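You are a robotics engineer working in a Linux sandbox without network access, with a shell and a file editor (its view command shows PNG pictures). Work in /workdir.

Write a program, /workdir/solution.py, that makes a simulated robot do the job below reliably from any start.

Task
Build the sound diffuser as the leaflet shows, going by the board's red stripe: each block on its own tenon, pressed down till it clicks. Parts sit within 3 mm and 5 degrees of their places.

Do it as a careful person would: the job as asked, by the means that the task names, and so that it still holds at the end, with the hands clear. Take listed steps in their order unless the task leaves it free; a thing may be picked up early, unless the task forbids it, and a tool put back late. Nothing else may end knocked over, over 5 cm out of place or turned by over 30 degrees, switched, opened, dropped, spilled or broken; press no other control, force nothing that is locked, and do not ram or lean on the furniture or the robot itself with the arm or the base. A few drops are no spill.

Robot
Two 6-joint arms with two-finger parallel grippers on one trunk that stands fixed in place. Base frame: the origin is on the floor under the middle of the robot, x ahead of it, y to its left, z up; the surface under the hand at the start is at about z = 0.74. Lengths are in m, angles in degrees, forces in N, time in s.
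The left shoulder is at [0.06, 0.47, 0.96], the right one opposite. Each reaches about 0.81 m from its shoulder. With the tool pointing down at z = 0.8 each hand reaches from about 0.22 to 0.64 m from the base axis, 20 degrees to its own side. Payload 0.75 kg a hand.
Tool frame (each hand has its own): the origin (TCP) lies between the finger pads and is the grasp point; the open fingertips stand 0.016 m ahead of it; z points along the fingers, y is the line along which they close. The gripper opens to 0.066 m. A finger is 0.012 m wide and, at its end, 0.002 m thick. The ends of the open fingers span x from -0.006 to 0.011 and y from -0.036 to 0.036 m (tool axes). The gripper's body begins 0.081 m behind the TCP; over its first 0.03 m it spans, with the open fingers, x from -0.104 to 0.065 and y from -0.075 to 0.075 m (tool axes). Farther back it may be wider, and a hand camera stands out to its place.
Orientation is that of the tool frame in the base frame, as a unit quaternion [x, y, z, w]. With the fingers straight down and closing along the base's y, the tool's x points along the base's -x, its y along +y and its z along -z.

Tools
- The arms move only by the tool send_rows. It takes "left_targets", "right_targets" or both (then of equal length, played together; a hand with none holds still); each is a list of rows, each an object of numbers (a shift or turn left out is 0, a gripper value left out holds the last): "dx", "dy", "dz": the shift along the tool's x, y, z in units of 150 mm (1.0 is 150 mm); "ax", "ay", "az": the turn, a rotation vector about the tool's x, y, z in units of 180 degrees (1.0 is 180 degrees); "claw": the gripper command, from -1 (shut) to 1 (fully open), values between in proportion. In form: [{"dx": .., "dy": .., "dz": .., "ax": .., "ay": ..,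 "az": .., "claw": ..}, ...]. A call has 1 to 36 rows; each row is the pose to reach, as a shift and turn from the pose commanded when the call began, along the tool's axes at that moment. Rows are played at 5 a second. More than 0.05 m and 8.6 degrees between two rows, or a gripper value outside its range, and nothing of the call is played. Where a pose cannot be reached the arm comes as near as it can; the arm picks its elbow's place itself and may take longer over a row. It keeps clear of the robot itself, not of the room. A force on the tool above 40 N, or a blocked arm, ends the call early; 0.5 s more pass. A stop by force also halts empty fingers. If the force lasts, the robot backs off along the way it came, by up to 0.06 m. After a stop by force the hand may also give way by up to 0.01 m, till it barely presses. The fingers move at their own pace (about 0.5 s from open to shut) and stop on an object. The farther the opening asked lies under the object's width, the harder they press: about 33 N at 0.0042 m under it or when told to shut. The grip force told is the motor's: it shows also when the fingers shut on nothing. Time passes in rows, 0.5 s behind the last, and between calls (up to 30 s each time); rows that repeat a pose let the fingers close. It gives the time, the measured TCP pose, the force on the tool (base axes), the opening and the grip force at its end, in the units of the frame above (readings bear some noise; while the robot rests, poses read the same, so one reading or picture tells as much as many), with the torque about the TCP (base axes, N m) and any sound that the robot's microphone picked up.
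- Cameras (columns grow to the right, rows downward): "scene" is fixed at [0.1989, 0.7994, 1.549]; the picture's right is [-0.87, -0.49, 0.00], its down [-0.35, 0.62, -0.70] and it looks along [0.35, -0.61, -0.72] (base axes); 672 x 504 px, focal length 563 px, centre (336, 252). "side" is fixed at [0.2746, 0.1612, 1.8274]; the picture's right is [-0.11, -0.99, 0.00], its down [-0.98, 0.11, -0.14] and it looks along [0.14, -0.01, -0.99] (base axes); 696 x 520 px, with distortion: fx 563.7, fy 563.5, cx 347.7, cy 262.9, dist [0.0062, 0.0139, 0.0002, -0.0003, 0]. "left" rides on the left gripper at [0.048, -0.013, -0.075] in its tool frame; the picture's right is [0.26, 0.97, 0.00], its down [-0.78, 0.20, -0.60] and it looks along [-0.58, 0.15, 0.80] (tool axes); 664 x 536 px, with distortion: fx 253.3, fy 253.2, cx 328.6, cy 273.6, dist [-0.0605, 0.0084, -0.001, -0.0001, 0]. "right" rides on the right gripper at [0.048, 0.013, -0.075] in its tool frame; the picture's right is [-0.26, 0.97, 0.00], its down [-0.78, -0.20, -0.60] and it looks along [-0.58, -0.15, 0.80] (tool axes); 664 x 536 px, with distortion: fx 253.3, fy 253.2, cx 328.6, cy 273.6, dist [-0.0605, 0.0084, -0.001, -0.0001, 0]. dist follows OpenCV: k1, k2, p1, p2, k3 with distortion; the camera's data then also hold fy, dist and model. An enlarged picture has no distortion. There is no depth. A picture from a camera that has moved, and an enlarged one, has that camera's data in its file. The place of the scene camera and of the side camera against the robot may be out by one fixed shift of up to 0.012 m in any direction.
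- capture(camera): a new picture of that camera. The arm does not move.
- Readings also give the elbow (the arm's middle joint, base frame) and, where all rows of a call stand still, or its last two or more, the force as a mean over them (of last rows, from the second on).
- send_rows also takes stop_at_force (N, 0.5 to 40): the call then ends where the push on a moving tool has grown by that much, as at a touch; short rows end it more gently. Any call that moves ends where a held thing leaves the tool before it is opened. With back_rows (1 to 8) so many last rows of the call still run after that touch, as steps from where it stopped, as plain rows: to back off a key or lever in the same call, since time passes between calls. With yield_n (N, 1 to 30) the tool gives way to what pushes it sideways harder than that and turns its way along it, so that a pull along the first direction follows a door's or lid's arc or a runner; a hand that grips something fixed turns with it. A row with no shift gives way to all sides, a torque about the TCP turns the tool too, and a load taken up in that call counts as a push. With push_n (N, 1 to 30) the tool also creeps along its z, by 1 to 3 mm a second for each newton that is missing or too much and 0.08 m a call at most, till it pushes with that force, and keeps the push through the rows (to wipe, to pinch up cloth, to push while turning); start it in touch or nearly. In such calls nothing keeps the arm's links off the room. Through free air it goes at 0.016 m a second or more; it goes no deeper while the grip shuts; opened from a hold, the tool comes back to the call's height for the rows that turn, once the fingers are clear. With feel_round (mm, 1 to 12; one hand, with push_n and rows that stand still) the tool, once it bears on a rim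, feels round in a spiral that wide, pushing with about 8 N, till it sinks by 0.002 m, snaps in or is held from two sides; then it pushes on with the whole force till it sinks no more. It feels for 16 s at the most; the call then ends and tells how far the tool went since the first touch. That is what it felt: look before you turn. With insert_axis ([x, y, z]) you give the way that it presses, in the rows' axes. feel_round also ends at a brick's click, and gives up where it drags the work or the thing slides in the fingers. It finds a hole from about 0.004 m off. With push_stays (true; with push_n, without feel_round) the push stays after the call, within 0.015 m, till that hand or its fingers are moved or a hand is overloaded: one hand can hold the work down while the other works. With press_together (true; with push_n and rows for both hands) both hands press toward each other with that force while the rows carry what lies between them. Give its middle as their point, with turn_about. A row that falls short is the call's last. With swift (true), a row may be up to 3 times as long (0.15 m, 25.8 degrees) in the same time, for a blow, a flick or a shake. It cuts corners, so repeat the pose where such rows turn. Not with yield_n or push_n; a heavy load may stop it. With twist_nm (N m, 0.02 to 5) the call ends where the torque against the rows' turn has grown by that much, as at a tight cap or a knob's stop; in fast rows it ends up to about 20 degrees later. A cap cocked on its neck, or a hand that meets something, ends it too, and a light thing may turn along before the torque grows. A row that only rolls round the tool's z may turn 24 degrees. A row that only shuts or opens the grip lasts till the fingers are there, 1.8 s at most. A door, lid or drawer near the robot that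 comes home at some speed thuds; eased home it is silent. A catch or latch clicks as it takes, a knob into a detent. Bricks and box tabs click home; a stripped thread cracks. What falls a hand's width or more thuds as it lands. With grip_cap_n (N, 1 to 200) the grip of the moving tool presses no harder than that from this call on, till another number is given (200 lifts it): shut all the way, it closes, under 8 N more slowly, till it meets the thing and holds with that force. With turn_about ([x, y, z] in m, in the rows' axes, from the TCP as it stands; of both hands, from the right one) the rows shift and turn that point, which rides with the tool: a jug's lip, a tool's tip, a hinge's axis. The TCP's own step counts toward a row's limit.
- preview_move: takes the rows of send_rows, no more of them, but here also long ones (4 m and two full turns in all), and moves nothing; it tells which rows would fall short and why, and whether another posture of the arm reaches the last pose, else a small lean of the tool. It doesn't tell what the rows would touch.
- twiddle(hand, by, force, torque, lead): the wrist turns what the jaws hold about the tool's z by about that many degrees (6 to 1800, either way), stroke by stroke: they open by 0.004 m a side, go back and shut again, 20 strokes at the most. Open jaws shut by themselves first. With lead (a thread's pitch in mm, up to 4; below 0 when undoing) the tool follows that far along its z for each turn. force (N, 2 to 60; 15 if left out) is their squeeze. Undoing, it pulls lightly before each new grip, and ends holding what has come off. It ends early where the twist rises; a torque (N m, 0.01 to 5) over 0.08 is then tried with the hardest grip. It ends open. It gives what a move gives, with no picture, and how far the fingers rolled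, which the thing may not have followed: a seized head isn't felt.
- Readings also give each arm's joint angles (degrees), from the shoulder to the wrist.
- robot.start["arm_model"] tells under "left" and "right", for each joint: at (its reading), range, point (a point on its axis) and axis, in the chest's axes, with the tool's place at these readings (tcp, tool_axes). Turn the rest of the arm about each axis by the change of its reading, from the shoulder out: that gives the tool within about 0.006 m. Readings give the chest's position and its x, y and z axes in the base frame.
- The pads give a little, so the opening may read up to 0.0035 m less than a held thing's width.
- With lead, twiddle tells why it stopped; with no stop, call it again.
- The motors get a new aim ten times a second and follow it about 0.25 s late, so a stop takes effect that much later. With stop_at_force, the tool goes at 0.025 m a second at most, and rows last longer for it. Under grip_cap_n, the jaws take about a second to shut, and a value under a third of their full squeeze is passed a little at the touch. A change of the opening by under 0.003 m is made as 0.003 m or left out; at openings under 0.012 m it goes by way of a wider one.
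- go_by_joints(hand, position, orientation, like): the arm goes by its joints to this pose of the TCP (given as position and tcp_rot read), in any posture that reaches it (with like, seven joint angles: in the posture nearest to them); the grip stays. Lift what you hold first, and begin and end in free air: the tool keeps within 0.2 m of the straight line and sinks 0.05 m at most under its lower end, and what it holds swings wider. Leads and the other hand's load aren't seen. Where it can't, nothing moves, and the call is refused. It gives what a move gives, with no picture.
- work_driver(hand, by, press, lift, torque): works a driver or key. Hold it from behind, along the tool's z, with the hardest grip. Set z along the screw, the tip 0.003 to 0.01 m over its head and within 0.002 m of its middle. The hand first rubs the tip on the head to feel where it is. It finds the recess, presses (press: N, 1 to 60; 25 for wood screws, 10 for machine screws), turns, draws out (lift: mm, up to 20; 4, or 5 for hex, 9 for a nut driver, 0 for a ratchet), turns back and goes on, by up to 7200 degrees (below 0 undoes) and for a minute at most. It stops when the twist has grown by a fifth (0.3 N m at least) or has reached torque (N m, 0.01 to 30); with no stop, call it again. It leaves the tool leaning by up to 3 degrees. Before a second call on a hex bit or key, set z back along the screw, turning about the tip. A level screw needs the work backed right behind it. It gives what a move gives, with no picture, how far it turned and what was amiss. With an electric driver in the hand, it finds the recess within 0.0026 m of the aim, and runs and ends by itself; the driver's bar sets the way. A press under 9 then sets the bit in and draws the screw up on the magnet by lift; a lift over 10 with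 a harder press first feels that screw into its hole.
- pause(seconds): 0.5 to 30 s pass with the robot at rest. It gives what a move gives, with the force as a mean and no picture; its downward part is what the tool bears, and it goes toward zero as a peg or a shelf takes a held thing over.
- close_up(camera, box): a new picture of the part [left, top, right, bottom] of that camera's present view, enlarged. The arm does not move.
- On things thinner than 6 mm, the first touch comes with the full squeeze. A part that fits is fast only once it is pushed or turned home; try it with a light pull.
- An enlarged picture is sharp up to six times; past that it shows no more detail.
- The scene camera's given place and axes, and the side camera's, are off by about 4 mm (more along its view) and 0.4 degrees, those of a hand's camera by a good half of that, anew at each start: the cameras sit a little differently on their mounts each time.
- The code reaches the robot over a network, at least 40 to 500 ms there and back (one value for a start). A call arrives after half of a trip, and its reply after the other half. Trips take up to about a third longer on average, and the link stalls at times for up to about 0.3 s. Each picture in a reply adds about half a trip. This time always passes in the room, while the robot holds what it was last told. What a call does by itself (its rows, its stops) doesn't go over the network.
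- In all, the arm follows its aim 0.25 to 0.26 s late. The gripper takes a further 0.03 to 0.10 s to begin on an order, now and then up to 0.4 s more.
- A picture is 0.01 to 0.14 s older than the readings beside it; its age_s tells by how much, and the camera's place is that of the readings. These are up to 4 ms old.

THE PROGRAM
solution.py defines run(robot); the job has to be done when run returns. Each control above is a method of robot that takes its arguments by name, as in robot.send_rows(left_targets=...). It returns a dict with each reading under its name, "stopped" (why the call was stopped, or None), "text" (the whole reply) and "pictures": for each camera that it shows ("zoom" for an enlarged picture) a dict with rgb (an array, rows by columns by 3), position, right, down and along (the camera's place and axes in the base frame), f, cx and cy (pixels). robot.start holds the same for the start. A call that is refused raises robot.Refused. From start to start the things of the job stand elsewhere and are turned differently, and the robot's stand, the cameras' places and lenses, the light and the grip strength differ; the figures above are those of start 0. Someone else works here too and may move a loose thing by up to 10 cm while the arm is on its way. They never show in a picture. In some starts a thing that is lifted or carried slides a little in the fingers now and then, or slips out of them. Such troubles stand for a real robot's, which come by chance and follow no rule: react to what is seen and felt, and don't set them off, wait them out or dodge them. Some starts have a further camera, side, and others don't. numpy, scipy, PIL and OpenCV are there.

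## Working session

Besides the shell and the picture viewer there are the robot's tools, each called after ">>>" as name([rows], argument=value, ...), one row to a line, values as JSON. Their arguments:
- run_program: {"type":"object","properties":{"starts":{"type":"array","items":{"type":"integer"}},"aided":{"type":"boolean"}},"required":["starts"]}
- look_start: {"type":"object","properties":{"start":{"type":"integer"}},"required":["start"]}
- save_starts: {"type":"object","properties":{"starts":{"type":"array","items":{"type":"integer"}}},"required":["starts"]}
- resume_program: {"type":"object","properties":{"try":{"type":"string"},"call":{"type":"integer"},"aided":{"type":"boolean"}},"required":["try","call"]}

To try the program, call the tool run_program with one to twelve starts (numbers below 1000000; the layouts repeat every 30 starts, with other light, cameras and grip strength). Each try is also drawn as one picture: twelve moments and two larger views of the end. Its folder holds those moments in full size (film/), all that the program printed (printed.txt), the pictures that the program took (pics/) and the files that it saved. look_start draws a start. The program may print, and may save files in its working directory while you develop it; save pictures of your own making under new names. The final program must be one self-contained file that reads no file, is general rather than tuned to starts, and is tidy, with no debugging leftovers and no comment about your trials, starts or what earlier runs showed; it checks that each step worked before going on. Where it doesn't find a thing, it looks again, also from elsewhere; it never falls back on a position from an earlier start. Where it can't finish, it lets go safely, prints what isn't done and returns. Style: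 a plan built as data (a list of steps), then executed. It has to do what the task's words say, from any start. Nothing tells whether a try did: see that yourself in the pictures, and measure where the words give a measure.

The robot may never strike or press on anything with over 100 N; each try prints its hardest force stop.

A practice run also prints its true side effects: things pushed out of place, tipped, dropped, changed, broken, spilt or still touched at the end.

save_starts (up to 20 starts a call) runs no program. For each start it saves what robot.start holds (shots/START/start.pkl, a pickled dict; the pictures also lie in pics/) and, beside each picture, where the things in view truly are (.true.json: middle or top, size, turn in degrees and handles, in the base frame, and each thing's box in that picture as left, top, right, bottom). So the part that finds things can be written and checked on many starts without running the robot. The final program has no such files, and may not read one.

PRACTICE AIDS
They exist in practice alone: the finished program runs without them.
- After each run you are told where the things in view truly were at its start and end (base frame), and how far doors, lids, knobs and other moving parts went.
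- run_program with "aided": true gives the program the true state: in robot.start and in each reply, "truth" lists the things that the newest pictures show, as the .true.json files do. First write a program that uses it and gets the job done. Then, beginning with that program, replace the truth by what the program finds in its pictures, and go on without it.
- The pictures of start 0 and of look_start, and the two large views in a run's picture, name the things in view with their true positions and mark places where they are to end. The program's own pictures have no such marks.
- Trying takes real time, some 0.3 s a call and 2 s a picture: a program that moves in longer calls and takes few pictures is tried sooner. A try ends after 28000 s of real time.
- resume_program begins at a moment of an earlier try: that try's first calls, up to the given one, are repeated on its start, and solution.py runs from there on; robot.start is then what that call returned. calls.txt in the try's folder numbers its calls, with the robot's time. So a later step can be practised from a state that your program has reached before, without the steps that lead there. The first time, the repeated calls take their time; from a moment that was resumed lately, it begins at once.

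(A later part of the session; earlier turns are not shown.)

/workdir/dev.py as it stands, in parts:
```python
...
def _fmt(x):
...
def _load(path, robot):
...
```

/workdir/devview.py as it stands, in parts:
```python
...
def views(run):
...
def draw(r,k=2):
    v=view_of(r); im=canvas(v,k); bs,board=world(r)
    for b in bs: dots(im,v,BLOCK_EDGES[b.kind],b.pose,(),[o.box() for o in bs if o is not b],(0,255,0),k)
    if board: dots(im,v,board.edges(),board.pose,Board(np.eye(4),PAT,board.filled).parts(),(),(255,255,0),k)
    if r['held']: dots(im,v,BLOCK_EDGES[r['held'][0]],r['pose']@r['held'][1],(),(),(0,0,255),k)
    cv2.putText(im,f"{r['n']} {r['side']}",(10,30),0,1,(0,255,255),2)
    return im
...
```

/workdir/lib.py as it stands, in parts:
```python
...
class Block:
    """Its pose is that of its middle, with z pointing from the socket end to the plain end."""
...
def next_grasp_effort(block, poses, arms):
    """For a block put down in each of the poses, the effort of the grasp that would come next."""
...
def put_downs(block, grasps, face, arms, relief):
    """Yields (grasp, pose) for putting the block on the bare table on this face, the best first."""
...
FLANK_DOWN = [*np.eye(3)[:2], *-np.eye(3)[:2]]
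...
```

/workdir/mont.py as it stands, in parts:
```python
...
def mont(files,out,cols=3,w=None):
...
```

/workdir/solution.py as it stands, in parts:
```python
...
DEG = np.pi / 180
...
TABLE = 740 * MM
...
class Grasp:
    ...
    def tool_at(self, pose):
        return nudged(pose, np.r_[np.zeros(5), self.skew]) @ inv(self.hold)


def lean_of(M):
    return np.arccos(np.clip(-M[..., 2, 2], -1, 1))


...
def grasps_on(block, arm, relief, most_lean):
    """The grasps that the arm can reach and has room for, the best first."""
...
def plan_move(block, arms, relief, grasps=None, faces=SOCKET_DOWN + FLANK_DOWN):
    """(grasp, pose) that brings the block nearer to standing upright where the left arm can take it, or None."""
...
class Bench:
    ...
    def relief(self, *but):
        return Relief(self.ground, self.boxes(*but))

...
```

```bash
cd /workdir && cat dev.py build.sh devview.py edit.py replay.py offline.py; ls; ls runs; df -h . | tail -1
```

```text
# ==== dev only
import pickle, time, functools, traceback, os
np.set_printoptions(precision=2, suppress=True, linewidth=220)
_LOG = open('log.txt', 'a'); _S = dict(depth=0, n=0, clock=0, truth=None, job=None, pic=0)
def log(*a): print(' ' * _S['depth'], *a, sep=' ', file=_LOG, flush=True)
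_U = np.array([MM] * 3 + [DEG] * 3)
def _fmt(x):
    if isinstance(x, Arm): return x.side
    if isinstance(x, Block): return f"<{x.kind} {x.at.round(3).tolist()} tilt{tilt_of(x.pose)/DEG:.0f} m{x.merit:.2f} e{int(x.ends_known)}>"
    if isinstance(x, Grasp): return f"<G {x.arm.side} skew{x.skew/DEG:.0f} cost{x.cost:.1f}>"
    if isinstance(x, Fit): return f"<Fit {_fmt(x.pose)} sup{x.support:.2f} seen{x.seen:.0f}>"
    if isinstance(x, View): return f"v{getattr(x,'n','')}"
    if isinstance(x, Box): return 'box'
    if isinstance(x, np.ndarray) and x.shape == (4, 4): return f"[{(x[:3,3]/MM).round(1).tolist()} y{yaw_of(x)/DEG:.1f} t{tilt_of(x)/DEG:.1f}]"
    if isinstance(x, np.ndarray) and x.shape == (6,): return str(x / _U)
    if isinstance(x, np.ndarray): return str(x.round(3).tolist())
    if isinstance(x, (tuple, list)): return '(' + ', '.join(map(_fmt, x)) + ')'
    if isinstance(x, float): return f"{x:.4g}"
    return str(x)
def _trace(owner, name, after=None, quiet=False):
    f = owner[name] if isinstance(owner, dict) else getattr(owner, name)
    @functools.wraps(f)
    def g(*a, **k):
        shown = [x for x in a if not isinstance(x, (Bench, Relief, dict, Board))]
        if not quiet: log(f"{name}{_fmt(shown)} #{_S['n']} t{_S['clock']:.0f}")
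        _S['depth'] += 1; t = time.process_time()
        try: r = f(*a, **k)
        except Trouble as e:
            log('!!', name, e); raise
        finally: _S['depth'] -= 1
        t = time.process_time() - t
        if after or r is not None: log(f" {name} ->", after(r, *a) if after else _fmt(r), f"cpu{t:.1f}" if t > 1 and quiet else '')
        return r
    if isinstance(owner, dict): owner[name] = g
    else: setattr(owner, name, g)
for _n in 'calibrate_arms check_board draw_board pick put_down peer_at_ends seat_block pass_edge press_home fit_block inspect make_room recover take_stock survey_table study_leaflet find_board'.split():
    _trace(Job, _n)
for _n in 'plan_pull follow_board sight_seat'.split(): _trace(Job, _n, quiet=True)
_trace(Job, 'gauge', lambda r, j, a, v: _fmt(a.held.pose) + f" before{_S.pop('as',0):.2f} sup{_S.get('sup',0):.2f} fits{_S.pop('fits',0)}", True)
_trace(Job, 'note_blocks', lambda r, j, v, *a: _fmt(v) + ' ' + ' '.join(f"{k}{sum(b.kind==k for b in j.blocks)}" for k in HEIGHTS), True)
for _n in 'plan_drag plan_move'.split(): _trace(globals(), _n, quiet=True)
_trace(globals(), 'calibrate', lambda r, s, *a: _fmt(r) + ' ' + str(s[-1][0].offsets / DEG), True)
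_aim = Slack.aim
def _a(self, q, way):
    r = _aim(self, q, way)
    if np.ndim(q) == 2: _S['aim'] = (q, way, r)
    return r
Slack.aim = _a
_trace(globals(), 'find_blocks', lambda r, *a: _fmt(r), True)
_fit = fit
def fit(*a, **k):
    r = _fit(*a, **k)
    if k.get('reach') == 2: _S['as'] = r.support
    if k.get('reach') == 6: _S['sup'] = r.support if not _S.get('fits') else max(_S['sup'], r.support); _S['fits'] = _S.get('fits', 0) + 1
    return r
_move = Arm.move
def _m(self, *goals, **k):
    q0 = self.q
    try:
        _move(self, *goals, **k)
        with open('moves.pkl', 'ab') as f: pickle.dump((self.side, q0, *_S['aim'], self.q, k.get('free', True), self.held and self.held.kind, self.force), f)
    finally: log(f"move {self.side[0]} {_fmt(goals[-1])} off{(gap(self.pose, goals[-1]) / _U).round(1).tolist()} F{self.force.round().tolist()} w{self.width/MM:.1f} #{_S['n']}")
Arm.move = _m
_bd = Arm.bear_down
def _b(self, force):
    _bd(self, force); log('bear', force, 'F', self.force.round().tolist(), 'z %.1f' % (self.pose[2, 3] / MM))
Arm.bear_down = _b
_look = Bench.look
def _l(self, arm):
    v = _look(self, arm); v.n = _S['n']; _S['picture']['table'] = v.table
    with open('views.pkl', 'ab') as f:
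        pickle.dump(dict(n=v.n, side=arm.side, q=arm.q, pose=arm.pose, mount=arm.mount, width=arm.width, pic={k: x for k, x in _S['picture'].items() if k != 'rgb'},
            held=arm.held and (arm.held.kind, arm.held.pose), board=self.board and (self.board.pose, set(self.board.filled)),
            blocks=[(b.kind, b.pose, b.ends_known, b.merit) for b in self.blocks], truth=_S['truth']), f)
    return v
Bench.look = _l
class _Robot:
    def __init__(s, robot): s._r = robot; s.start = robot.start; s.Refused = robot.Refused
    def __getattr__(s, name):
        def call(**k):
            _S['n'] += 1; r = getattr(s._r, name)(**k); _S['clock'] = r.get('clock', _S['clock'])
            if name == 'capture': _S['truth'] = r.get('truth'); _S['picture'] = r['pictures'][k['camera']]
            if r.get('heard'): log('HEARD', r['heard'], f"#{_S['n']}")
            if r.get('stopped'): log('STOPPED', r['stopped'], f"#{_S['n']}")
            return r
        return call
for _p in (PREPARATION,):
    _p[:] = [(s[0], getattr(Job, s[1].__name__), *s[2:]) for s in _p]
import zlib
def _save(job):
    keep = job.robot, job.ground.grid
    job.robot = job.ground.grid = None
    for a in job.arms.values(): a.robot = None
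    open(f"ck_{_S['n']}.z", 'wb').write(zlib.compress(pickle.dumps(_plain(job)), 1))
    job.robot, job.ground.grid = keep
    for a in job.arms.values(): a.robot = job.robot
def _plain(x):
    return dict(arms={s: {k: ({a: b for a, b in vars(v).items() if a != 'links'} if k in ('links', 'slack') else v and vars(v) if k == 'held' else v) for k, v in vars(a).items()} for s, a in x.arms.items()},
        calibrated=[a.side for a in x.calibrated], parked=[a.side for a in x.parked], votes=x.ground.votes.astype(np.float16), heights=x.ground.heights,
        board=vars(x.board), blocks=[vars(b) for b in x.blocks], rest={k: v for k, v in vars(x).items() if k not in ('arms', 'calibrated', 'parked', 'ground', 'board', 'blocks', 'robot')})
def _load(path, robot):
    d = pickle.loads(zlib.decompress(open(path, 'rb').read())); real = robot and robot.start
    class R: start = pickle.load(open('/workdir/shots/0/start.pkl', 'rb'))
    job = Job(R); job.robot = robot
    for s, a in job.arms.items():
        for k, v in d['arms'][s].items():
            if k in ('links', 'slack'): vars(getattr(a, k)).update(v)
            else: setattr(a, k, v and Block(**v) if k == 'held' else v)
        a.robot = robot
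    job.calibrated, job.parked = ([job.arms[s] for s in d[k]] for k in ('calibrated', 'parked'))
    job.ground.votes, job.ground.heights = d['votes'].astype(np.float32), d['heights']
    job.board, job.blocks = Board(**d['board']), [Block(**b) for b in d['blocks']]; vars(job).update(d['rest'])
    _S['n'] = int(path.split('_')[-1][:-2]); return job
_fb = Job.fit_block
def _fit_block(self, cell):
    if not any(a.held for a in self.arms.values()): _save(self)
    return _fb(self, cell)
Job.fit_block = _fit_block
_run = run
def run(robot):
    t = time.time()
    try: globals().get('experiment', _run)(_Robot(robot))
    except Exception: log(traceback.format_exc()); raise
    finally: log('END', _S['n'], 'calls', _S['clock'], 's; real', round(time.time() - t), 'cpu', round(time.process_time()))
#!/bin/sh
# build.sh [extra files]: sources + dev + extras -> solution.py ; lib.py = sources only
cd /workdir; cat src/*.py > lib.py; cat lib.py "$@" > solution.py; python3 -m py_compile solution.py
exec(open('/workdir/offline.py').read())
import os
def views(run):
    d=glob.glob(f'/workdir/runs/{run}*')[0]; out={}
    with open(d+'/views.pkl','rb') as f:
        while True:
            try: r=pickle.load(f)
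            except EOFError: break
            out[r['n']]=r
    files=sorted([f for f in glob.glob(d+'/pics/*.png') if f.endswith(('left.png','right.png')) and not os.path.basename(f).startswith('000')],key=lambda f:int(os.path.basename(f).split('_')[0]))
    for r,f in zip(out.values(),files): r['file']=f; assert r['side'] in f
    return out
def view_of(r):
    pic=dict(r['pic']); pic['rgb']=cv2.imread(r['file'])[...,::-1].copy()
    v=View(pic,r['pose']@r['mount'],[apply(r['pose'],finger_corners(r['width'],s)) for s in(-1,1)],[pic['table']]*4 if 'table' in pic else ()); return v
def world(r):
    return [Block(*b) for b in r['blocks']], r['board'] and Board(r['board'][0],PAT,r['board'][1])
def draw(r,k=2):
    v=view_of(r); im=canvas(v,k); bs,board=world(r)
    for b in bs: dots(im,v,BLOCK_EDGES[b.kind],b.pose,(),[o.box() for o in bs if o is not b],(0,255,0),k)
    if board: dots(im,v,board.edges(),board.pose,Board(np.eye(4),PAT,board.filled).parts(),(),(255,255,0),k)
    if r['held']: dots(im,v,BLOCK_EDGES[r['held'][0]],r['pose']@r['held'][1],(),(),(0,0,255),k)
    cv2.putText(im,f"{r['n']} {r['side']}",(10,30),0,1,(0,255,255),2)
    return im
if __name__=='__main__' and len(sys.argv)>2:
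    V=views(sys.argv[1]); ns=[int(a) for a in sys.argv[2:]]
    mont([draw(V[n])[:800] for n in ns],'/workdir/view/m.png',min(len(ns),2 if len(ns)<=4 else 3),660 if len(ns)<=4 else 440)
class Src:
    def __init__(s,name):
        import glob; s.p=glob.glob(f'/workdir/src/{name}*')[0] if name[0].isdigit() else name; s.s=open(s.p).read()
    def __enter__(s): return s
    def __exit__(s,t,*a):
        if t is None: open(s.p,'w').write(s.s)
    def rep(s,a,b):
        assert s.s.count(a)==1,(s.s.count(a),a); s.s=s.s.replace(a,b)
    def swap(s,a,b,new):
        i=s.s.index(a); j=s.s.index(b,i) if b else len(s.s); s.s=s.s[:i]+new+s.s[j:]
exec(open('/workdir/devview.py').read().split("if __name__")[0])
import re,truth
def state(run,upto=10**9):
    V=views(run); log=open(glob.glob(f'/workdir/runs/{run}*')[0]+'/log.txt').read()
    first=int(re.findall(r'calibrate_arms\(left, right\) #(\d+)',log)[-1])
    ns=[int(n) for n in re.findall(r'note_blocks -> v(\d+)',log) if first<int(n)<=upto]
    j=Job(Fake(truth.start(int(run.split('start')[1])%30))); keys=list(V)
    for n in ns:
        r=V[keys[min(keys.index(n)+1,len(keys)-1)]]; j.blocks,j.board=world(r); j.ground.note(view_of(V[n]),j.boxes())
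    return j
def relief_pic(j,k=2):
    h=j.relief().widened[0]; im=cv2.applyColorMap(np.clip((h-TABLE)*2000,0,255).astype(np.uint8),cv2.COLORMAP_JET)[::-1,::-1]
    return cv2.resize(im[40:320,80:620],None,fx=k,fy=k,interpolation=cv2.INTER_NEAREST)
if __name__=='__main__':
    ims=[]
    for run in ('017_start0','017_start1','017_start2','017_start7'):
        j=state(run); pickle.dump((j.ground,[(b.kind,b.pose,b.ends_known) for b in j.blocks],j.board.pose,j.board.filled),open(f'old/{run}.pkl','wb')) if 0 else None
        ims.append(relief_pic(j)); print(run,[(b.kind,b.at.round(3).tolist(),b.upright,b.ends_known) for b in j.blocks if b.at[1]<.2])
    cv2.imwrite('view/m.png',np.vstack([np.hstack(ims[:2]),np.hstack(ims[2:])]))
import sys,pickle,glob,time; sys.path.insert(0,'/workdir')
from lib import *
from mont import mont
np.set_printoptions(precision=2, suppress=True, linewidth=200)
PAT={(i,j):dict(C='cream',T='teal',O='orange',K='black')[c] for i,r in enumerate(['O.TKC','CKO.T','TC.OK','.OKC.','KTC.O']) for j,c in enumerate(r) if c!='.'}
KIND=dict(low='cream',short='teal',medium='orange',tall='black')
class Fake:
    def __init__(s,start): s.start=start
def true_board(tr):
    t=[t for t in tr if 'board' in t['name']][0]; return frame(rot_z(t['yaw']*DEG),(*t['centre'][:2],BOARD_TOP))@frame(p=(0,.006,0))
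def true_blocks(tr):
    return [Block(KIND[t['name'].split()[0]],frame(rot_z(t['yaw']*DEG)@(rot_y(np.pi/2) if t['tilt']>45 else np.eye(3)),t['centre'])) for t in tr if 'block' in t['name']]
def mkview(a,r):
    M=a.links.pose(r['q']+a.offsets); return View(r['pic'],M@a.mount,[apply(M,finger_corners(r['w'],s)) for s in(-1,1)])
def canvas(v,k=2):
    im=cv2.resize(v.rgb[...,::-1],None,fx=k,fy=k,interpolation=cv2.INTER_CUBIC); c=cv2.resize(v.clear,None,fx=k,fy=k); im[c<.5]=im[c<.5]//2+np.uint8([60,0,60]); return im
def dots(im,v,edges,pose,own=(),others=(),col=(0,255,0),k=2):
    _,P=edges_in_view(v,edges,pose,own,others)
    for u in (v.pixels(apply(pose,P))+.5)*k-.5: cv2.circle(im,(int(u[0]*16),int(u[1]*16)),10,col,-1,cv2.LINE_AA,4)
    return im
def calibrated(f,show=None,verbose=False):
    d=pickle.load(open(f,'rb')); A={s:Arm(Fake(d['start']),s) for s in('left','right')}; TB=true_board(d['truth']); board=Board(None,PAT)
    for s,a in A.items():
        sights=[]
        for r in d['rec']:
            if r['side']!=s or r['tag']!='board': continue
            v=mkview(a,r); t=time.time(); g,sc=search_board(v,board); t1=time.time(); F=fit_board(v,board,g,spread(10,10,4,4),reach=5); t2=time.time()
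            if verbose: print(s,'search %.2f'%sc,gap(g,TB)/spread(1,1,1,1),'fit %.2f %d'%(F.support,F.seen),gap(F.pose,TB)/spread(1,1,1,1),'%.2f %.2f'%(t1-t,t2-t1))
            if show is not None: show.append(dots(canvas(v),v,board.edges(),F.pose,Board(np.eye(4),PAT).parts())[:700])
            if F.support<.4: continue
            sights.append((r['q'],v.pose,F))
            P,m=calibrate(a,sights,level(F.pose,BOARD_TOP) if s=='left' else board.pose,[.05,.05,.2] if s=='left' else [.002,.002,.3*DEG])
            if s=='left': board.pose=P
        if verbose: print('  cal',a.offsets/DEG,gap(a.mount,a.mount_as_told)/spread(1,1,1,1),'misfit %.2f'%m,(gap(P,TB)/spread(1,1,1,1))[[0,1,5]])
    return d,A,board
__pycache__
build.sh
dev.py
devview.py
edit.py
exp.py
lib.py
mont.py
offline.py
old
pics
replay.py
runs
seatlog.sh
seats.py
shots
solution.py
src
start0
t1.py
t2.py
t3.py
t4.py
t5.py
t6.py
t7.py
t8.py
t_blocks.py
truth.py
view
003_start0
004_start0
005_start0
006_start0
007_start0
008_start0
009_start0
010_start0
011_start0
012_start1
013_start1
014_start32
014_start33
014_start37
014_start44
015_start0
016_start0
017_start0
017_start1
017_start2
017_start7
018_start2
018_start7
019_start0
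019_start1
019_start16
019_start2
019_start21
019_start7
020_start100
020_start101
020_start102
020_start103
020_start104
020_start105
020_start93
020_start94
020_start95
020_start96
020_start98
020_start99
/dev/vda        252G  4.4G   77G   6% /
```

```bash
cd /workdir && cat runs/020_start100/printed.txt; grep -n -v '^ *move\|^ *bear\|follow_board\|gauge\|sight_seat' runs/020_start100/log.txt | tail -70 | cut -c1-260
```

```text
fit the cream block in row 4, column 4: the cream block is not where it was
fit the teal block in row 5, column 2: no teal block can be brought within reach
fit the teal block in row 5, column 2: no teal block can be brought within reach
fit the teal block in row 5, column 2: no teal block can be brought within reach
fit the teal block in row 5, column 2: no teal block can be brought within reach
fit the teal block in row 5, column 2: no teal block can be brought within reach
fit the teal block in row 5, column 2: no teal block can be brought within reach
Not done: fit the teal block in row 5, column 2; fit the orange block in row 1, column 1; fit the orange block in row 2, column 3; fit the orange block in row 3, column 4; fit the orange block in row 4, column 2; fit the orange block in row 5, column 5; fit the black block in row 1, column 4; fit the black block in row 2, column 2; fit the black block in row 3, column 5; fit the black block in row 4, column 3; fit the black block in row 5, column 1; check the finished diffuser
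507:    note_blocks -> v381 cream0 teal1 orange5 black5 
508:  draw_board() #381 t490
509:   check_board() #381 t490
512:      find_blocks -> () 
513:     note_blocks -> v383 cream0 teal1 orange5 black5 
514: fit_block((4, 1)) #383 t492
515:  make_room((<teal [0.399, -0.154, 0.758] tilt90 m0.88 e1>)) #383 t492
516:   make_room -> False 
517:  !! fit_block no teal block can be brought within reach
518: recover() #383 t492
520:  check_board() #384 t494
523:     find_blocks -> () 
524:    note_blocks -> v386 cream0 teal1 orange5 black5 
525:  take_stock([0.361, 0.248, 1.011]) #386 t496
527:     find_blocks -> () 
528:    note_blocks -> v388 cream0 teal1 orange5 black5 
529:  draw_board() #388 t497
530:   check_board() #388 t497
533:      find_blocks -> () 
534:     note_blocks -> v390 cream0 teal1 orange5 black5 
535: fit_block((4, 1)) #390 t499
536:  make_room((<teal [0.399, -0.154, 0.758] tilt90 m0.88 e1>)) #390 t499
537:   make_room -> False 
538:  !! fit_block no teal block can be brought within reach
539: recover() #390 t499
541:  check_board() #391 t501
544:     find_blocks -> () 
545:    note_blocks -> v393 cream0 teal1 orange5 black5 
546:  take_stock([0.361, 0.248, 1.013]) #393 t502
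548:     find_blocks -> () 
549:    note_blocks -> v395 cream0 teal1 orange5 black5 
550:  draw_board() #395 t504
551:   check_board() #395 t504
554:      find_blocks -> () 
555:     note_blocks -> v397 cream0 teal1 orange5 black5 
556: fit_block((4, 1)) #397 t506
557:  make_room((<teal [0.399, -0.154, 0.758] tilt90 m0.88 e1>)) #397 t506
558:   make_room -> False 
559:  !! fit_block no teal block can be brought within reach
560: recover() #397 t506
562:  check_board() #398 t508
565:     find_blocks -> () 
566:    note_blocks -> v400 cream0 teal1 orange5 black5 
567:  take_stock([0.362, 0.249, 1.012]) #400 t509
569:     find_blocks -> () 
570:    note_blocks -> v402 cream0 teal1 orange5 black5 
571:  draw_board() #402 t511
572:   check_board() #402 t511
575:      find_blocks -> () 
576:     note_blocks -> v404 cream0 teal1 orange5 black5 
577: fit_block((4, 1)) #404 t512
578:  make_room((<teal [0.399, -0.154, 0.758] tilt90 m0.88 e1>)) #404 t512
579:   make_room -> False 
580:  !! fit_block no teal block can be brought within reach
581: recover() #404 t512
583:  check_board() #405 t515
586:     find_blocks -> () 
587:    note_blocks -> v407 cream0 teal1 orange5 black5 
588:  take_stock([0.36, 0.248, 1.012]) #407 t516
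590:     find_blocks -> () 
591:    note_blocks -> v409 cream0 teal1 orange5 black5 
592:  draw_board() #409 t518
593:   check_board() #409 t518
596:      find_blocks -> () 
597:     note_blocks -> v411 cream0 teal1 orange5 black5 
598: fit_block((4, 1)) #411 t519
599:  make_room((<teal [0.399, -0.154, 0.758] tilt90 m0.88 e1>)) #411 t519
600:   make_room -> False 
601:  !! fit_block no teal block can be brought within reach
604: END 413 calls 523.9 s; real 563 cpu 42
```

View /workdir/runs/020_start100/film.png

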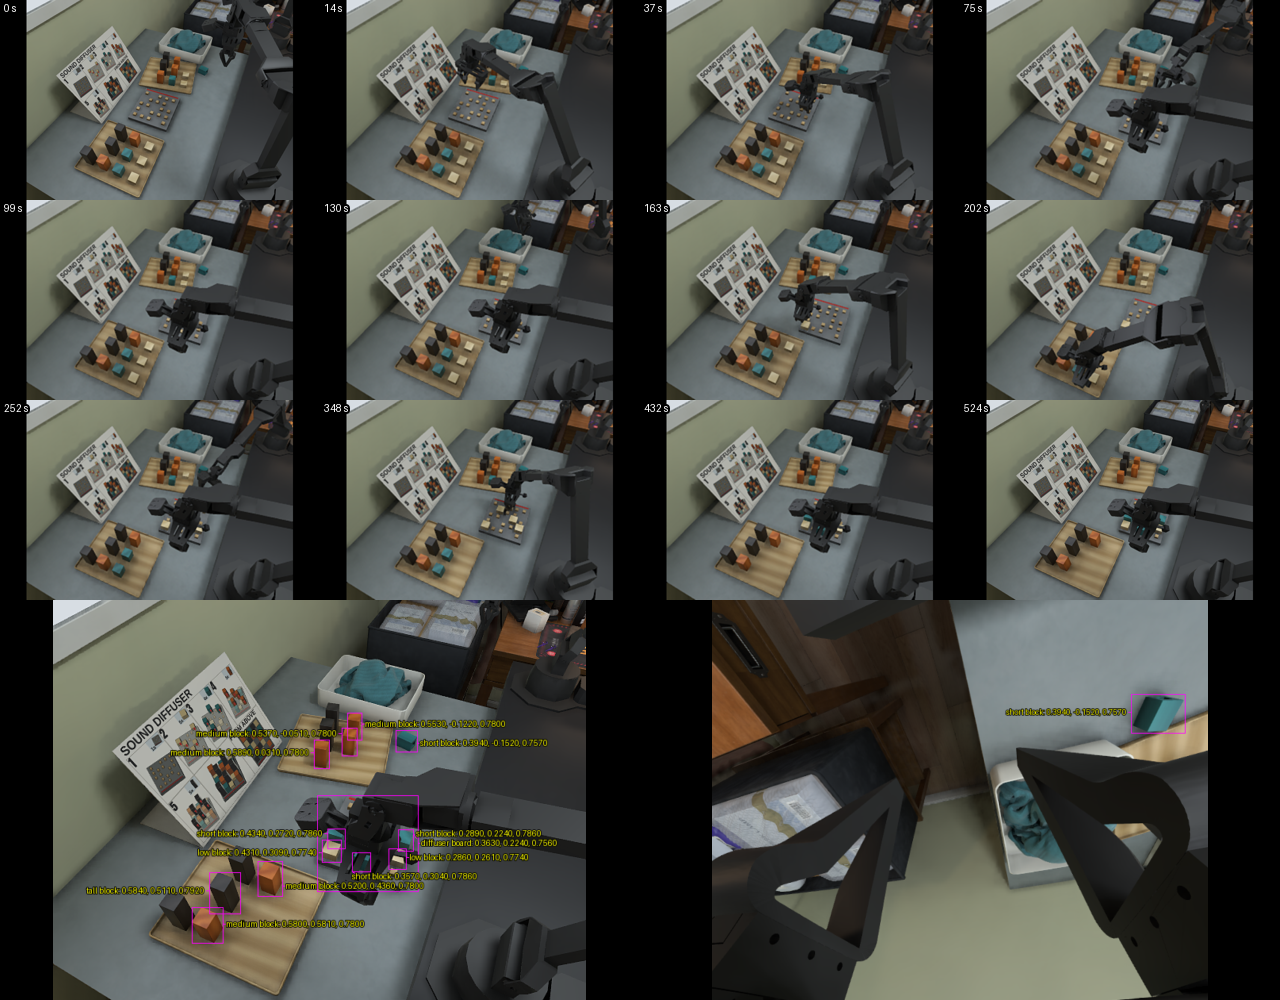

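```bash
cd /workdir && ./build.sh dev.py && ls runs/020_start100 && cat > t9.py <<'EOF'
import sys,os; sys.path.insert(0,'/workdir'); os.chdir('/tmp')
exec(open('/workdir/solution.py').read())
def relief_pic(j,k=2):
    h=j.relief().widened[0]; im=cv2.applyColorMap(np.clip((h-TABLE)*2000,0,255).astype(np.uint8),cv2.COLORMAP_JET)[::-1,::-1]
    return cv2.resize(im[40:320,80:620],None,fx=k,fy=k,interpolation=cv2.INTER_NEAREST)
if __name__=='__main__':
    j=_load(sys.argv[1],None)
    cv2.imwrite('/workdir/view/m.png',relief_pic(j))
    for b in j.blocks:
        if b.kind=='teal':
            print(_fmt(b), b.pose)
            rel=j.relief(b)
            gs=[g for a in j.arms.values() for g in grasps_on(b,a,rel,61*DEG)]
            for g in gs: print(_fmt(g), g.hold[2,:3], lean_of(g.tool_at(b.pose))/DEG)
            print(plan_move(b,j.arms,rel))
EOF
python3 t9.py /workdir/runs/020_start100/ck_411.z
```

```text
calls.txt
ck_115.z
ck_143.z
ck_173.z
ck_202.z
ck_229.z
ck_275.z
ck_300.z
ck_327.z
ck_376.z
ck_383.z
ck_390.z
ck_397.z
ck_404.z
ck_411.z
ck_88.z
film
film.png
log.txt
moves.pkl
pics
printed.txt
solution.py
views.pkl
<teal [0.399, -0.154, 0.758] tilt90 m0.88 e1> [[-0.   -0.17  0.99  0.4 ]
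 [ 0.   -0.99 -0.17 -0.15]
 [ 1.   -0.    0.    0.76]
 [ 0.    0.    0.    1.  ]]
<G right skew0 cost0.9> [-0.94  0.    0.34] 20.000000000000046
<G right skew0 cost1.3> [-0.91  0.    0.42] 25.000000000000046
<G right skew0 cost1.3> [-0.91  0.    0.42] 25.000000000000046
<G right skew0 cost1.6> [-0.91  0.    0.42] 25.000000000000046
<G right skew0 cost1.7> [-0.87  0.    0.5 ] 30.00000000000003
<G right skew0 cost1.7> [-0.87  0.    0.5 ] 30.00000000000003
<G right skew0 cost1.8> [-0.87  0.    0.5 ] 30.00000000000003
<G right skew0 cost2.3> [-0.82  0.    0.57] 35.00000000000002
<G right skew0 cost2.3> [-0.82  0.    0.57] 35.00000000000002
<G right skew0 cost2.4> [-0.94  0.    0.34] 20.000000000000046
<G right skew0 cost2.4> [-0.82  0.    0.57] 35.00000000000002
<G right skew0 cost3.1> [-0.94  0.    0.34] 20.000000000000046
<G right skew0 cost3.2> [-0.94  0.    0.34] 20.000000000000046
<G right skew0 cost3.4> [-0.97  0.    0.26] 15.00000000000007
<G right skew0 cost3.8> [-0.97  0.    0.26] 15.00000000000007
<G right skew0 cost4.0> [-0.97  0.    0.26] 15.00000000000007
<G right skew0 cost4.0> [-0.91  0.    0.42] 25.000000000000046
<G right skew0 cost4.3> [-0.87  0.    0.5 ] 30.00000000000003
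<G right skew0 cost4.6> [-0.98  0.    0.17] 10.000000000000123
<G right skew0 cost5.0> [-0.97  0.    0.26] 15.00000000000007
<G right skew0 cost5.7> [-0.97  0.    0.26] 15.00000000000007
<G right skew0 cost5.8> [-0.98  0.    0.17] 10.000000000000123
<G right skew0 cost5.9> [-0.94  0.    0.34] 20.000000000000046
<G right skew0 cost6.0> [-0.98  0.    0.17] 10.000000000000123
<G right skew0 cost6.1> [-0.97  0.    0.26] 15.00000000000007
<G right skew0 cost6.3> [-1.    0.    0.09] 5.0000000000002105
<G right skew0 cost6.6> [-0.94  0.    0.34] 20.000000000000046
<G right skew0 cost6.7> [-0.97  0.    0.26] 15.00000000000007
<G right skew0 cost7.0> [-0.94  0.    0.34] 20.000000000000046
<G right skew0 cost7.2> [-1.  0. -0.] 1.4787793334710982e-06
<G right skew0 cost7.2> [-0.98  0.    0.17] 10.000000000000123
<G right skew0 cost7.5> [-0.98  0.    0.17] 10.000000000000123
<G right skew0 cost7.6> [-0.98  0.    0.17] 10.000000000000123
<G right skew0 cost7.6> [-0.97  0.    0.26] 15.00000000000007
<G right skew0 cost7.8> [-1.    0.    0.09] 5.0000000000002105
<G right skew0 cost8.1> [-1.    0.    0.09] 5.0000000000002105
<G right skew0 cost8.2> [-0.94  0.    0.34] 20.000000000000046
<G right skew0 cost8.9> [-1.    0.    0.09] 5.0000000000002105
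<G right skew0 cost9.1> [-1.    0.    0.09] 5.0000000000002105
<G right skew0 cost9.1> [-0.98  0.    0.17] 10.000000000000123
None
```

View /workdir/view/m.png

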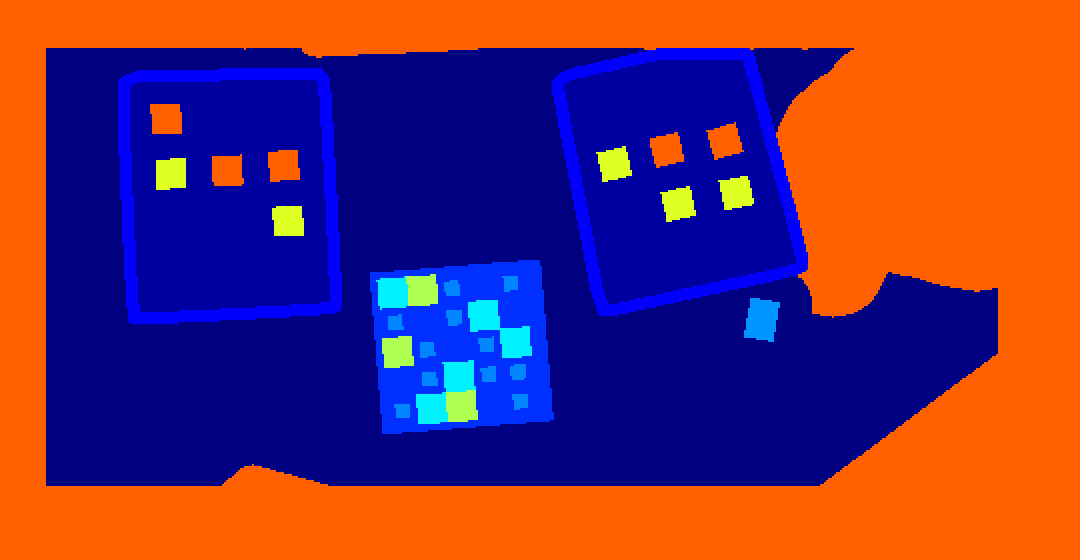

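```bash
cd /workdir && cat > t10.py <<'EOF'
exec(open('/workdir/t9.py').read().split("if __name__=='__main__':\n    j=")[0])
j=_load(sys.argv[1],None)
b=[b for b in j.blocks if b.kind=='teal'][0]
rel=j.relief(b); arms=j.arms
gs=sorted([g for a in j.arms.values() for g in grasps_on(b,a,rel,61*DEG)],key=lambda g:g.cost)
for face in FLANK_DOWN:
    for grasp,pose in itertools.islice(put_downs(b,gs,face,arms,rel),0,60,6):
        t=Block(b.kind,pose,True)
        g2=[g for a in j.arms.values() for g in grasps_on(t,a,rel,61*DEG)]
        print(face,_fmt(grasp),pose[:3,3],pose[:3,2],next_grasp_effort(b,pose[None],arms),len(g2),sorted({(g.arm.side,round(g.hold[2,2],2)) for g in g2 if g.hold[2,2]<-.4}))
EOF
python3 t10.py /workdir/runs/020_start100/ck_411.z
```

```text
[-1. -0. -0.] <G right skew0 cost0.9> [ 0.37 -0.15  0.76] [ 0.87 -0.5   0.  ] [3.4] 44 []
[-1. -0. -0.] <G right skew0 cost0.9> [ 0.35 -0.17  0.76] [ 0.71 -0.71  0.  ] [3.45] 49 []
[-1. -0. -0.] <G right skew0 cost0.9> [ 0.35 -0.11  0.76] [ 0.87 -0.5   0.  ] [3.42] 64 [('right', np.float64(-0.42))]
[-1. -0. -0.] <G right skew0 cost0.9> [ 0.35 -0.11  0.76] [ 0.5  -0.87  0.  ] [3.55] 58 []
[-1. -0. -0.] <G right skew0 cost0.9> [ 0.35 -0.09  0.76] [ 0.71 -0.71  0.  ] [3.48] 80 [('right', np.float64(-0.42))]
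[-1. -0. -0.] <G right skew0 cost0.9> [ 0.35 -0.09  0.76] [ 0.5  -0.87  0.  ] [3.56] 59 [('right', np.float64(-0.42))]
[-1. -0. -0.] <G right skew0 cost0.9> [ 0.33 -0.09  0.76] [ 0.71 -0.71  0.  ] [3.49] 78 [('right', np.float64(-0.42))]
[-1. -0. -0.] <G right skew0 cost0.9> [ 0.31 -0.17  0.76] [ 0.5  -0.87  0.  ] [3.56] 42 []
[-1. -0. -0.] <G right skew0 cost0.9> [ 0.33 -0.23  0.76] [ 0.5  -0.87  0.  ] [3.5] 40 []
[-1. -0. -0.] <G right skew0 cost0.9> [ 0.31 -0.09  0.76] [-0.87  0.5   0.  ] [3.47] 48 []
```

```bash
cd /workdir && for r in runs/020_*; do grep -H -B4 -A3 STOPPED $r/log.txt | sed 's/runs.020_start//; s/.log.txt//' | cut -c1-200; done
```

```text
102-   move l [[327.6, -12.8, 785.9] y119.7 t174.7] off[1.1, -1.1, 1.7, -0.2, -0.3, 0.2] F[-10.0, 16.0, 3.0] w65.6 #423
102-   move l [[329.6, -15.0, 827.4] y119.7 t174.1] off[1.1, -1.2, 1.2, -0.2, -0.2, -0.0] F[-0.0, -0.0, -9.0] w33.9 #425
102-   pick -> True 
102-  seat_block((4, 1)) #425 t546
102:   STOPPED stopped in row 8 (left hand): the held thing left the tool; the commanded pose is now the measured one #426
102-   move l [[250.2, 202.4, 858.9] y83.0 t175.0] off[12.2, -27.3, 4.4, -0.1, -0.1, 4.4] F[-2.0, 0.0, -1.0] w0.0 #426
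102-   !! seat_block stopped in row 8 (left hand): the held thing left the tool; the commanded pose is now the measured one
102-  !! fit_block stopped in row 8 (left hand): the held thing left the tool; the commanded pose is now the measured one
105-   move l [[310.1, -30.0, 809.8] y119.2 t169.5] off[-0.2, 1.3, 0.1, 0.2, 0.2, 0.1] F[1.0, -1.0, 6.0] w65.9 #616
105-   move l [[309.7, -29.9, 849.7] y119.2 t169.5] off[-0.4, 1.3, -1.7, 0.5, 0.2, 0.1] F[-1.0, 3.0, -8.0] w33.9 #618
105-   pick -> True 
105-  seat_block((4, 4)) #618 t1044
105:   STOPPED stopped in row 6 (left hand): the held thing left the tool; the commanded pose is now the measured one #619
105-   move l [[241.1, 81.4, 881.5] y90.4 t170.0] off[1.9, 0.5, -1.9, 0.1, 0.2, 0.0] F[-2.0, 4.0, -1.0] w0.0 #619
105-   !! seat_block stopped in row 6 (left hand): the held thing left the tool; the commanded pose is now the measured one
105-  !! fit_block stopped in row 6 (left hand): the held thing left the tool; the commanded pose is now the measured one
95-   move l [[583.1, 340.3, 836.4] y178.6 t175.4] off[-1.4, -1.4, 0.3, -0.0, -0.2, -0.2] F[4.0, -1.0, 4.0] w65.7 #812
95-   move l [[581.4, 338.2, 875.0] y178.5 t175.4] off[-2.1, 0.4, -2.1, -0.0, 0.0, -0.1] F[0.0, 1.0, -8.0] w34.2 #814
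95-   pick -> True 
95-  seat_block((1, 1)) #814 t1088
95:   STOPPED stopped in row 6 (left hand): the held thing left the tool; the commanded pose is now the measured one #815
95-   move l [[340.5, 204.6, 953.5] y94.5 t175.0] off[144.3, 79.7, -31.5, 0.1, 0.6, 50.7] F[-0.0, 0.0, 0.0] w0.0 #815
95-   !! seat_block stopped in row 6 (left hand): the held thing left the tool; the commanded pose is now the measured one
95-  !! fit_block stopped in row 6 (left hand): the held thing left the tool; the commanded pose is now the measured one
96-     find_blocks -> (<black [0.602, -0.046, 0.787] tilt1 m0.98 e0>) 
96-    note_blocks -> v722 cream0 teal0 orange0 black2 
96-   move r [[603.2, -118.8, 866.7] y-168.6 t150.7] off[0.3, 0.1, 1.3, -0.0, -0.3, 0.2] F[2.0, 3.0, 5.0] w65.0 #723
96-   move r [[602.2, -118.5, 837.8] y-168.6 t149.6] off[0.7, -0.0, -0.1, -0.2, 0.3, -0.2] F[3.0, 2.0, 4.0] w65.0 #726
96:   STOPPED stopped in row 4 (right hand): the held thing left the tool; the commanded pose is now the measured one #728
96-   move r [[602.6, -117.7, 875.7] y-168.1 t149.6] off[-0.5, 0.1, 2.8, 0.2, 0.2, -0.2] F[-14.0, -10.0, -2.0] w0.0 #728
96-   !! pick stopped in row 4 (right hand): the held thing left the tool; the commanded pose is now the measured one
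96-  !! fit_block stopped in row 4 (right hand): the held thing left the tool; the commanded pose is now the measured one
--
96-     find_blocks -> () 
96-    note_blocks -> v812 cream0 teal0 orange0 black1 
96-   move r [[606.1, -116.9, 866.4] y-165.6 t150.7] off[0.5, -0.5, -0.4, -0.1, -0.5, -0.2] F[2.0, 2.0, 5.0] w65.1 #813
96-   move r [[605.4, -116.4, 836.9] y-165.9 t150.6] off[-0.6, -0.3, -2.7, -0.0, 0.2, 0.2] F[-14.0, -9.0, 3.0] w65.1 #816
96:   STOPPED stopped in row 4 (right hand): the held thing left the tool; the commanded pose is now the measured one #818
96-   move r [[605.2, -116.5, 873.9] y-165.6 t150.6] off[0.4, 0.5, 1.1, 0.4, -0.1, -0.2] F[-14.0, -10.0, -4.0] w0.0 #818
96-   !! pick stopped in row 4 (right hand): the held thing left the tool; the commanded pose is now the measured one
96-  !! fit_block stopped in row 4 (right hand): the held thing left the tool; the commanded pose is now the measured one
99-   move l [[582.3, 569.6, 817.8] y-177.7 t169.4] off[-0.7, 0.4, 0.4, -0.0, 0.3, 0.2] F[5.0, 2.0, 4.0] w47.0 #497
99-   move l [[581.7, 570.1, 857.8] y-177.6 t169.6] off[-0.3, -0.1, 0.3, -0.0, 0.1, 0.0] F[0.0, -1.0, -10.0] w34.1 #499
99-   pick -> True 
99-  seat_block((1, 2)) #499 t716
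99:   STOPPED stopped in row 5 (left hand): the held thing left the tool; the commanded pose is now the measured one #500
99-   move l [[318.9, 213.0, 905.8] y-166.4 t170.0] off[220.6, 301.9, 28.3, 0.3, 0.8, -9.7] F[-1.0, 0.0, 1.0] w0.0 #500
99-   !! seat_block stopped in row 5 (left hand): the held thing left the tool; the commanded pose is now the measured one
99-  !! fit_block stopped in row 5 (left hand): the held thing left the tool; the commanded pose is now the measured one
--
99-     find_blocks -> () 
99-    note_blocks -> v688 cream0 teal0 orange0 black5 
99-   move l [[590.5, 428.1, 866.8] y-177.2 t174.6] off[-1.4, -0.1, -1.1, -0.1, 0.1, 0.0] F[6.0, 1.0, 6.0] w65.8 #689
99-   move l [[590.4, 427.7, 839.1] y-177.2 t174.6] off[0.2, -0.0, 0.6, -0.2, 0.0, 0.0] F[6.0, 0.0, 6.0] w56.9 #692
99:   STOPPED stopped in row 4 (left hand): the held thing left the tool; the commanded pose is now the measured one #694
99-   move l [[590.5, 427.8, 879.2] y-177.1 t174.7] off[0.9, -0.9, 3.8, -0.1, -0.2, 0.0] F[9.0, 0.0, 1.0] w0.0 #694
99-   !! pick stopped in row 4 (left hand): the held thing left the tool; the commanded pose is now the measured one
99-  !! fit_block stopped in row 4 (left hand): the held thing left the tool; the commanded pose is now the measured one
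--
99-     find_blocks -> () 
99-    note_blocks -> v775 cream0 teal0 orange0 black3 
99-   move l [[649.1, 574.9, 868.0] y-177.3 t164.7] off[1.2, -1.2, 0.1, 0.0, 0.1, -0.1] F[6.0, 1.0, 6.0] w66.0 #776
99-   move l [[648.8, 574.5, 840.4] y-177.4 t164.7] off[0.1, -0.9, 0.9, -0.3, 0.1, -0.0] F[6.0, 0.0, 6.0] w66.0 #779
99:   STOPPED stopped in row 4 (left hand): the held thing left the tool; the commanded pose is now the measured one #781
99-   move l [[648.7, 573.6, 880.6] y-177.3 t164.8] off[-0.6, -1.0, -0.8, -0.3, 0.4, -0.2] F[-14.0, -2.0, -4.0] w0.0 #781
99-   !! pick stopped in row 4 (left hand): the held thing left the tool; the commanded pose is now the measured one
99-  !! fit_block stopped in row 4 (left hand): the held thing left the tool; the commanded pose is now the measured one
```

View /workdir/runs/020_start102/film.png

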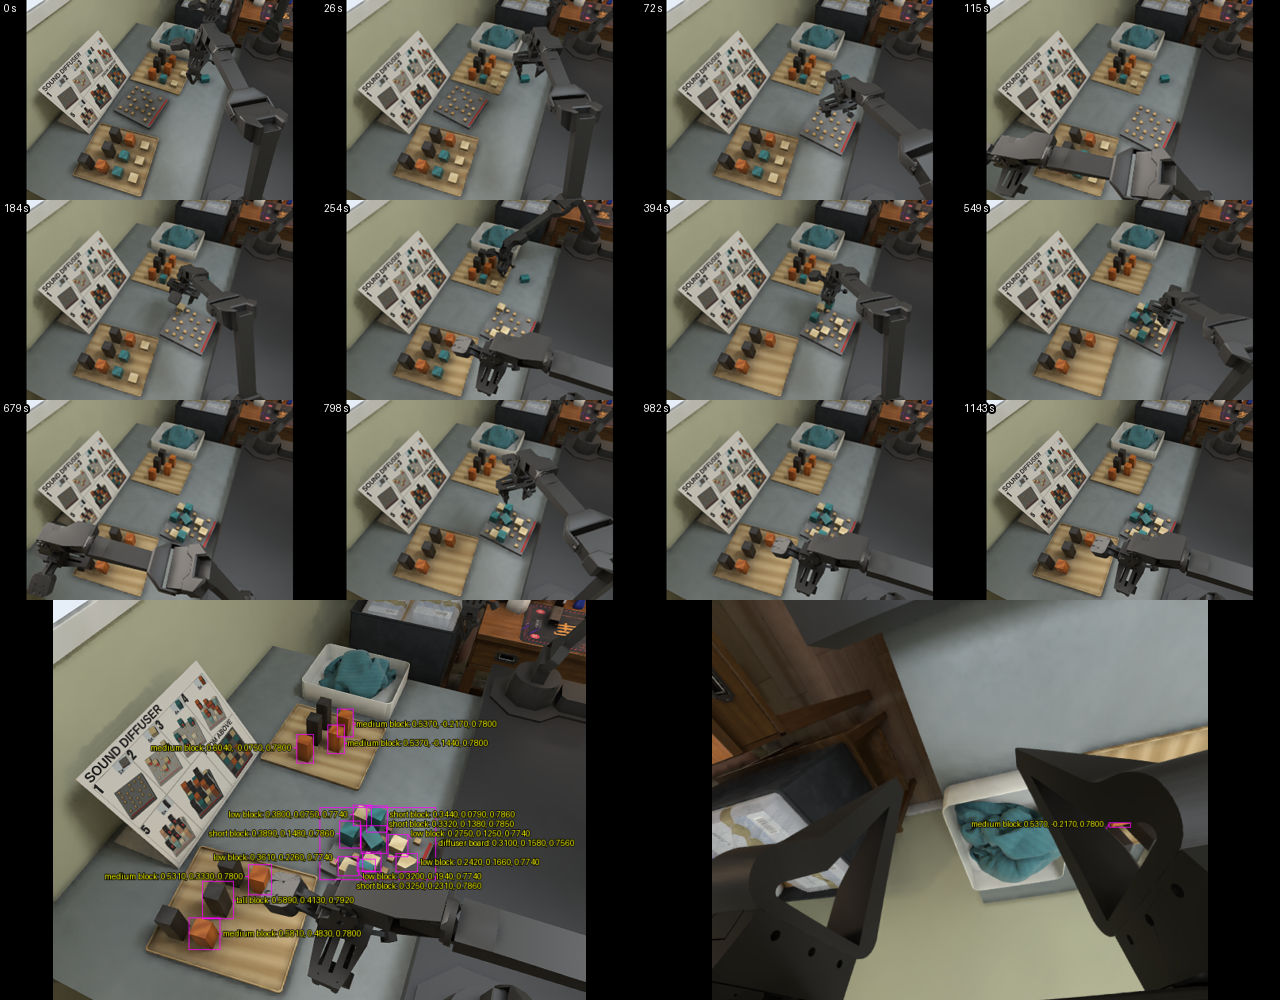

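```bash
cd /workdir && grep -n "note_blocks\|find_blocks -> (<" runs/020_start102/log.txt | awk -F: '$1>560' | head -20 | cut -c1-200; python3 - <<'EOF'
from devview import *
V=views('020_start102')
ns=[n for n in V if n>426][:6]; print(ns)
for n in ns[:1]:
    for t in V[n]['truth']:
        if 'short' in t['name']: print(t)
mont([draw(V[n])[:800] for n in ns[:4]],'/workdir/view/m.png',2,660)
EOF
```

```text
561:    note_blocks -> v439 cream0 teal0 orange5 black5 
564:    note_blocks -> v441 cream0 teal0 orange5 black5 
569:    note_blocks -> v446 cream0 teal0 orange5 black5 
573:    note_blocks -> v449 cream0 teal0 orange5 black5 
576:    note_blocks -> v451 cream0 teal0 orange5 black5 
580:    note_blocks -> v454 cream0 teal0 orange5 black5 
584:    note_blocks -> v457 cream0 teal0 orange5 black5 
587:    note_blocks -> v459 cream0 teal0 orange5 black5 
591:    note_blocks -> v462 cream0 teal0 orange5 black5 
595:    note_blocks -> v465 cream0 teal0 orange5 black5 
598:    note_blocks -> v467 cream0 teal0 orange5 black5 
601:    note_blocks -> v469 cream0 teal0 orange5 black5 
604:    note_blocks -> v471 cream0 teal0 orange5 black5 
607:    note_blocks -> v473 cream0 teal0 orange5 black5 
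610:    note_blocks -> v475 cream0 teal0 orange5 black5 
614:    note_blocks -> v478 cream0 teal0 orange5 black5 
618:    note_blocks -> v481 cream0 teal0 orange5 black5 
621:    note_blocks -> v483 cream0 teal0 orange5 black5 
625:    note_blocks -> v486 cream0 teal0 orange5 black5 
629:    note_blocks -> v489 cream0 teal0 orange5 black5 
[431, 433, 435, 437, 439, 441]
{'name': 'short block', 'centre': [0.325, 0.231, 0.786], 'size': [0.035, 0.035, 0.048], 'yaw': 83.0, 'tilt': 0, 'foot_top_z': [0.762, 0.81]}
{'name': 'short block', 'centre': [0.389, 0.148, 0.786], 'size': [0.035, 0.035, 0.048], 'yaw': -97.0, 'tilt': 0, 'foot_top_z': [0.762, 0.81]}
{'name': 'short block', 'centre': [0.332, 0.138, 0.785], 'size': [0.035, 0.035, 0.048], 'yaw': -129.0, 'tilt': 90, 'foot_top_z': [0.762, 0.808]}
{'name': 'short block', 'centre': [0.344, 0.079, 0.786], 'size': [0.035, 0.035, 0.048], 'yaw': -97.0, 'tilt': 0, 'foot_top_z': [0.762, 0.81]}
```

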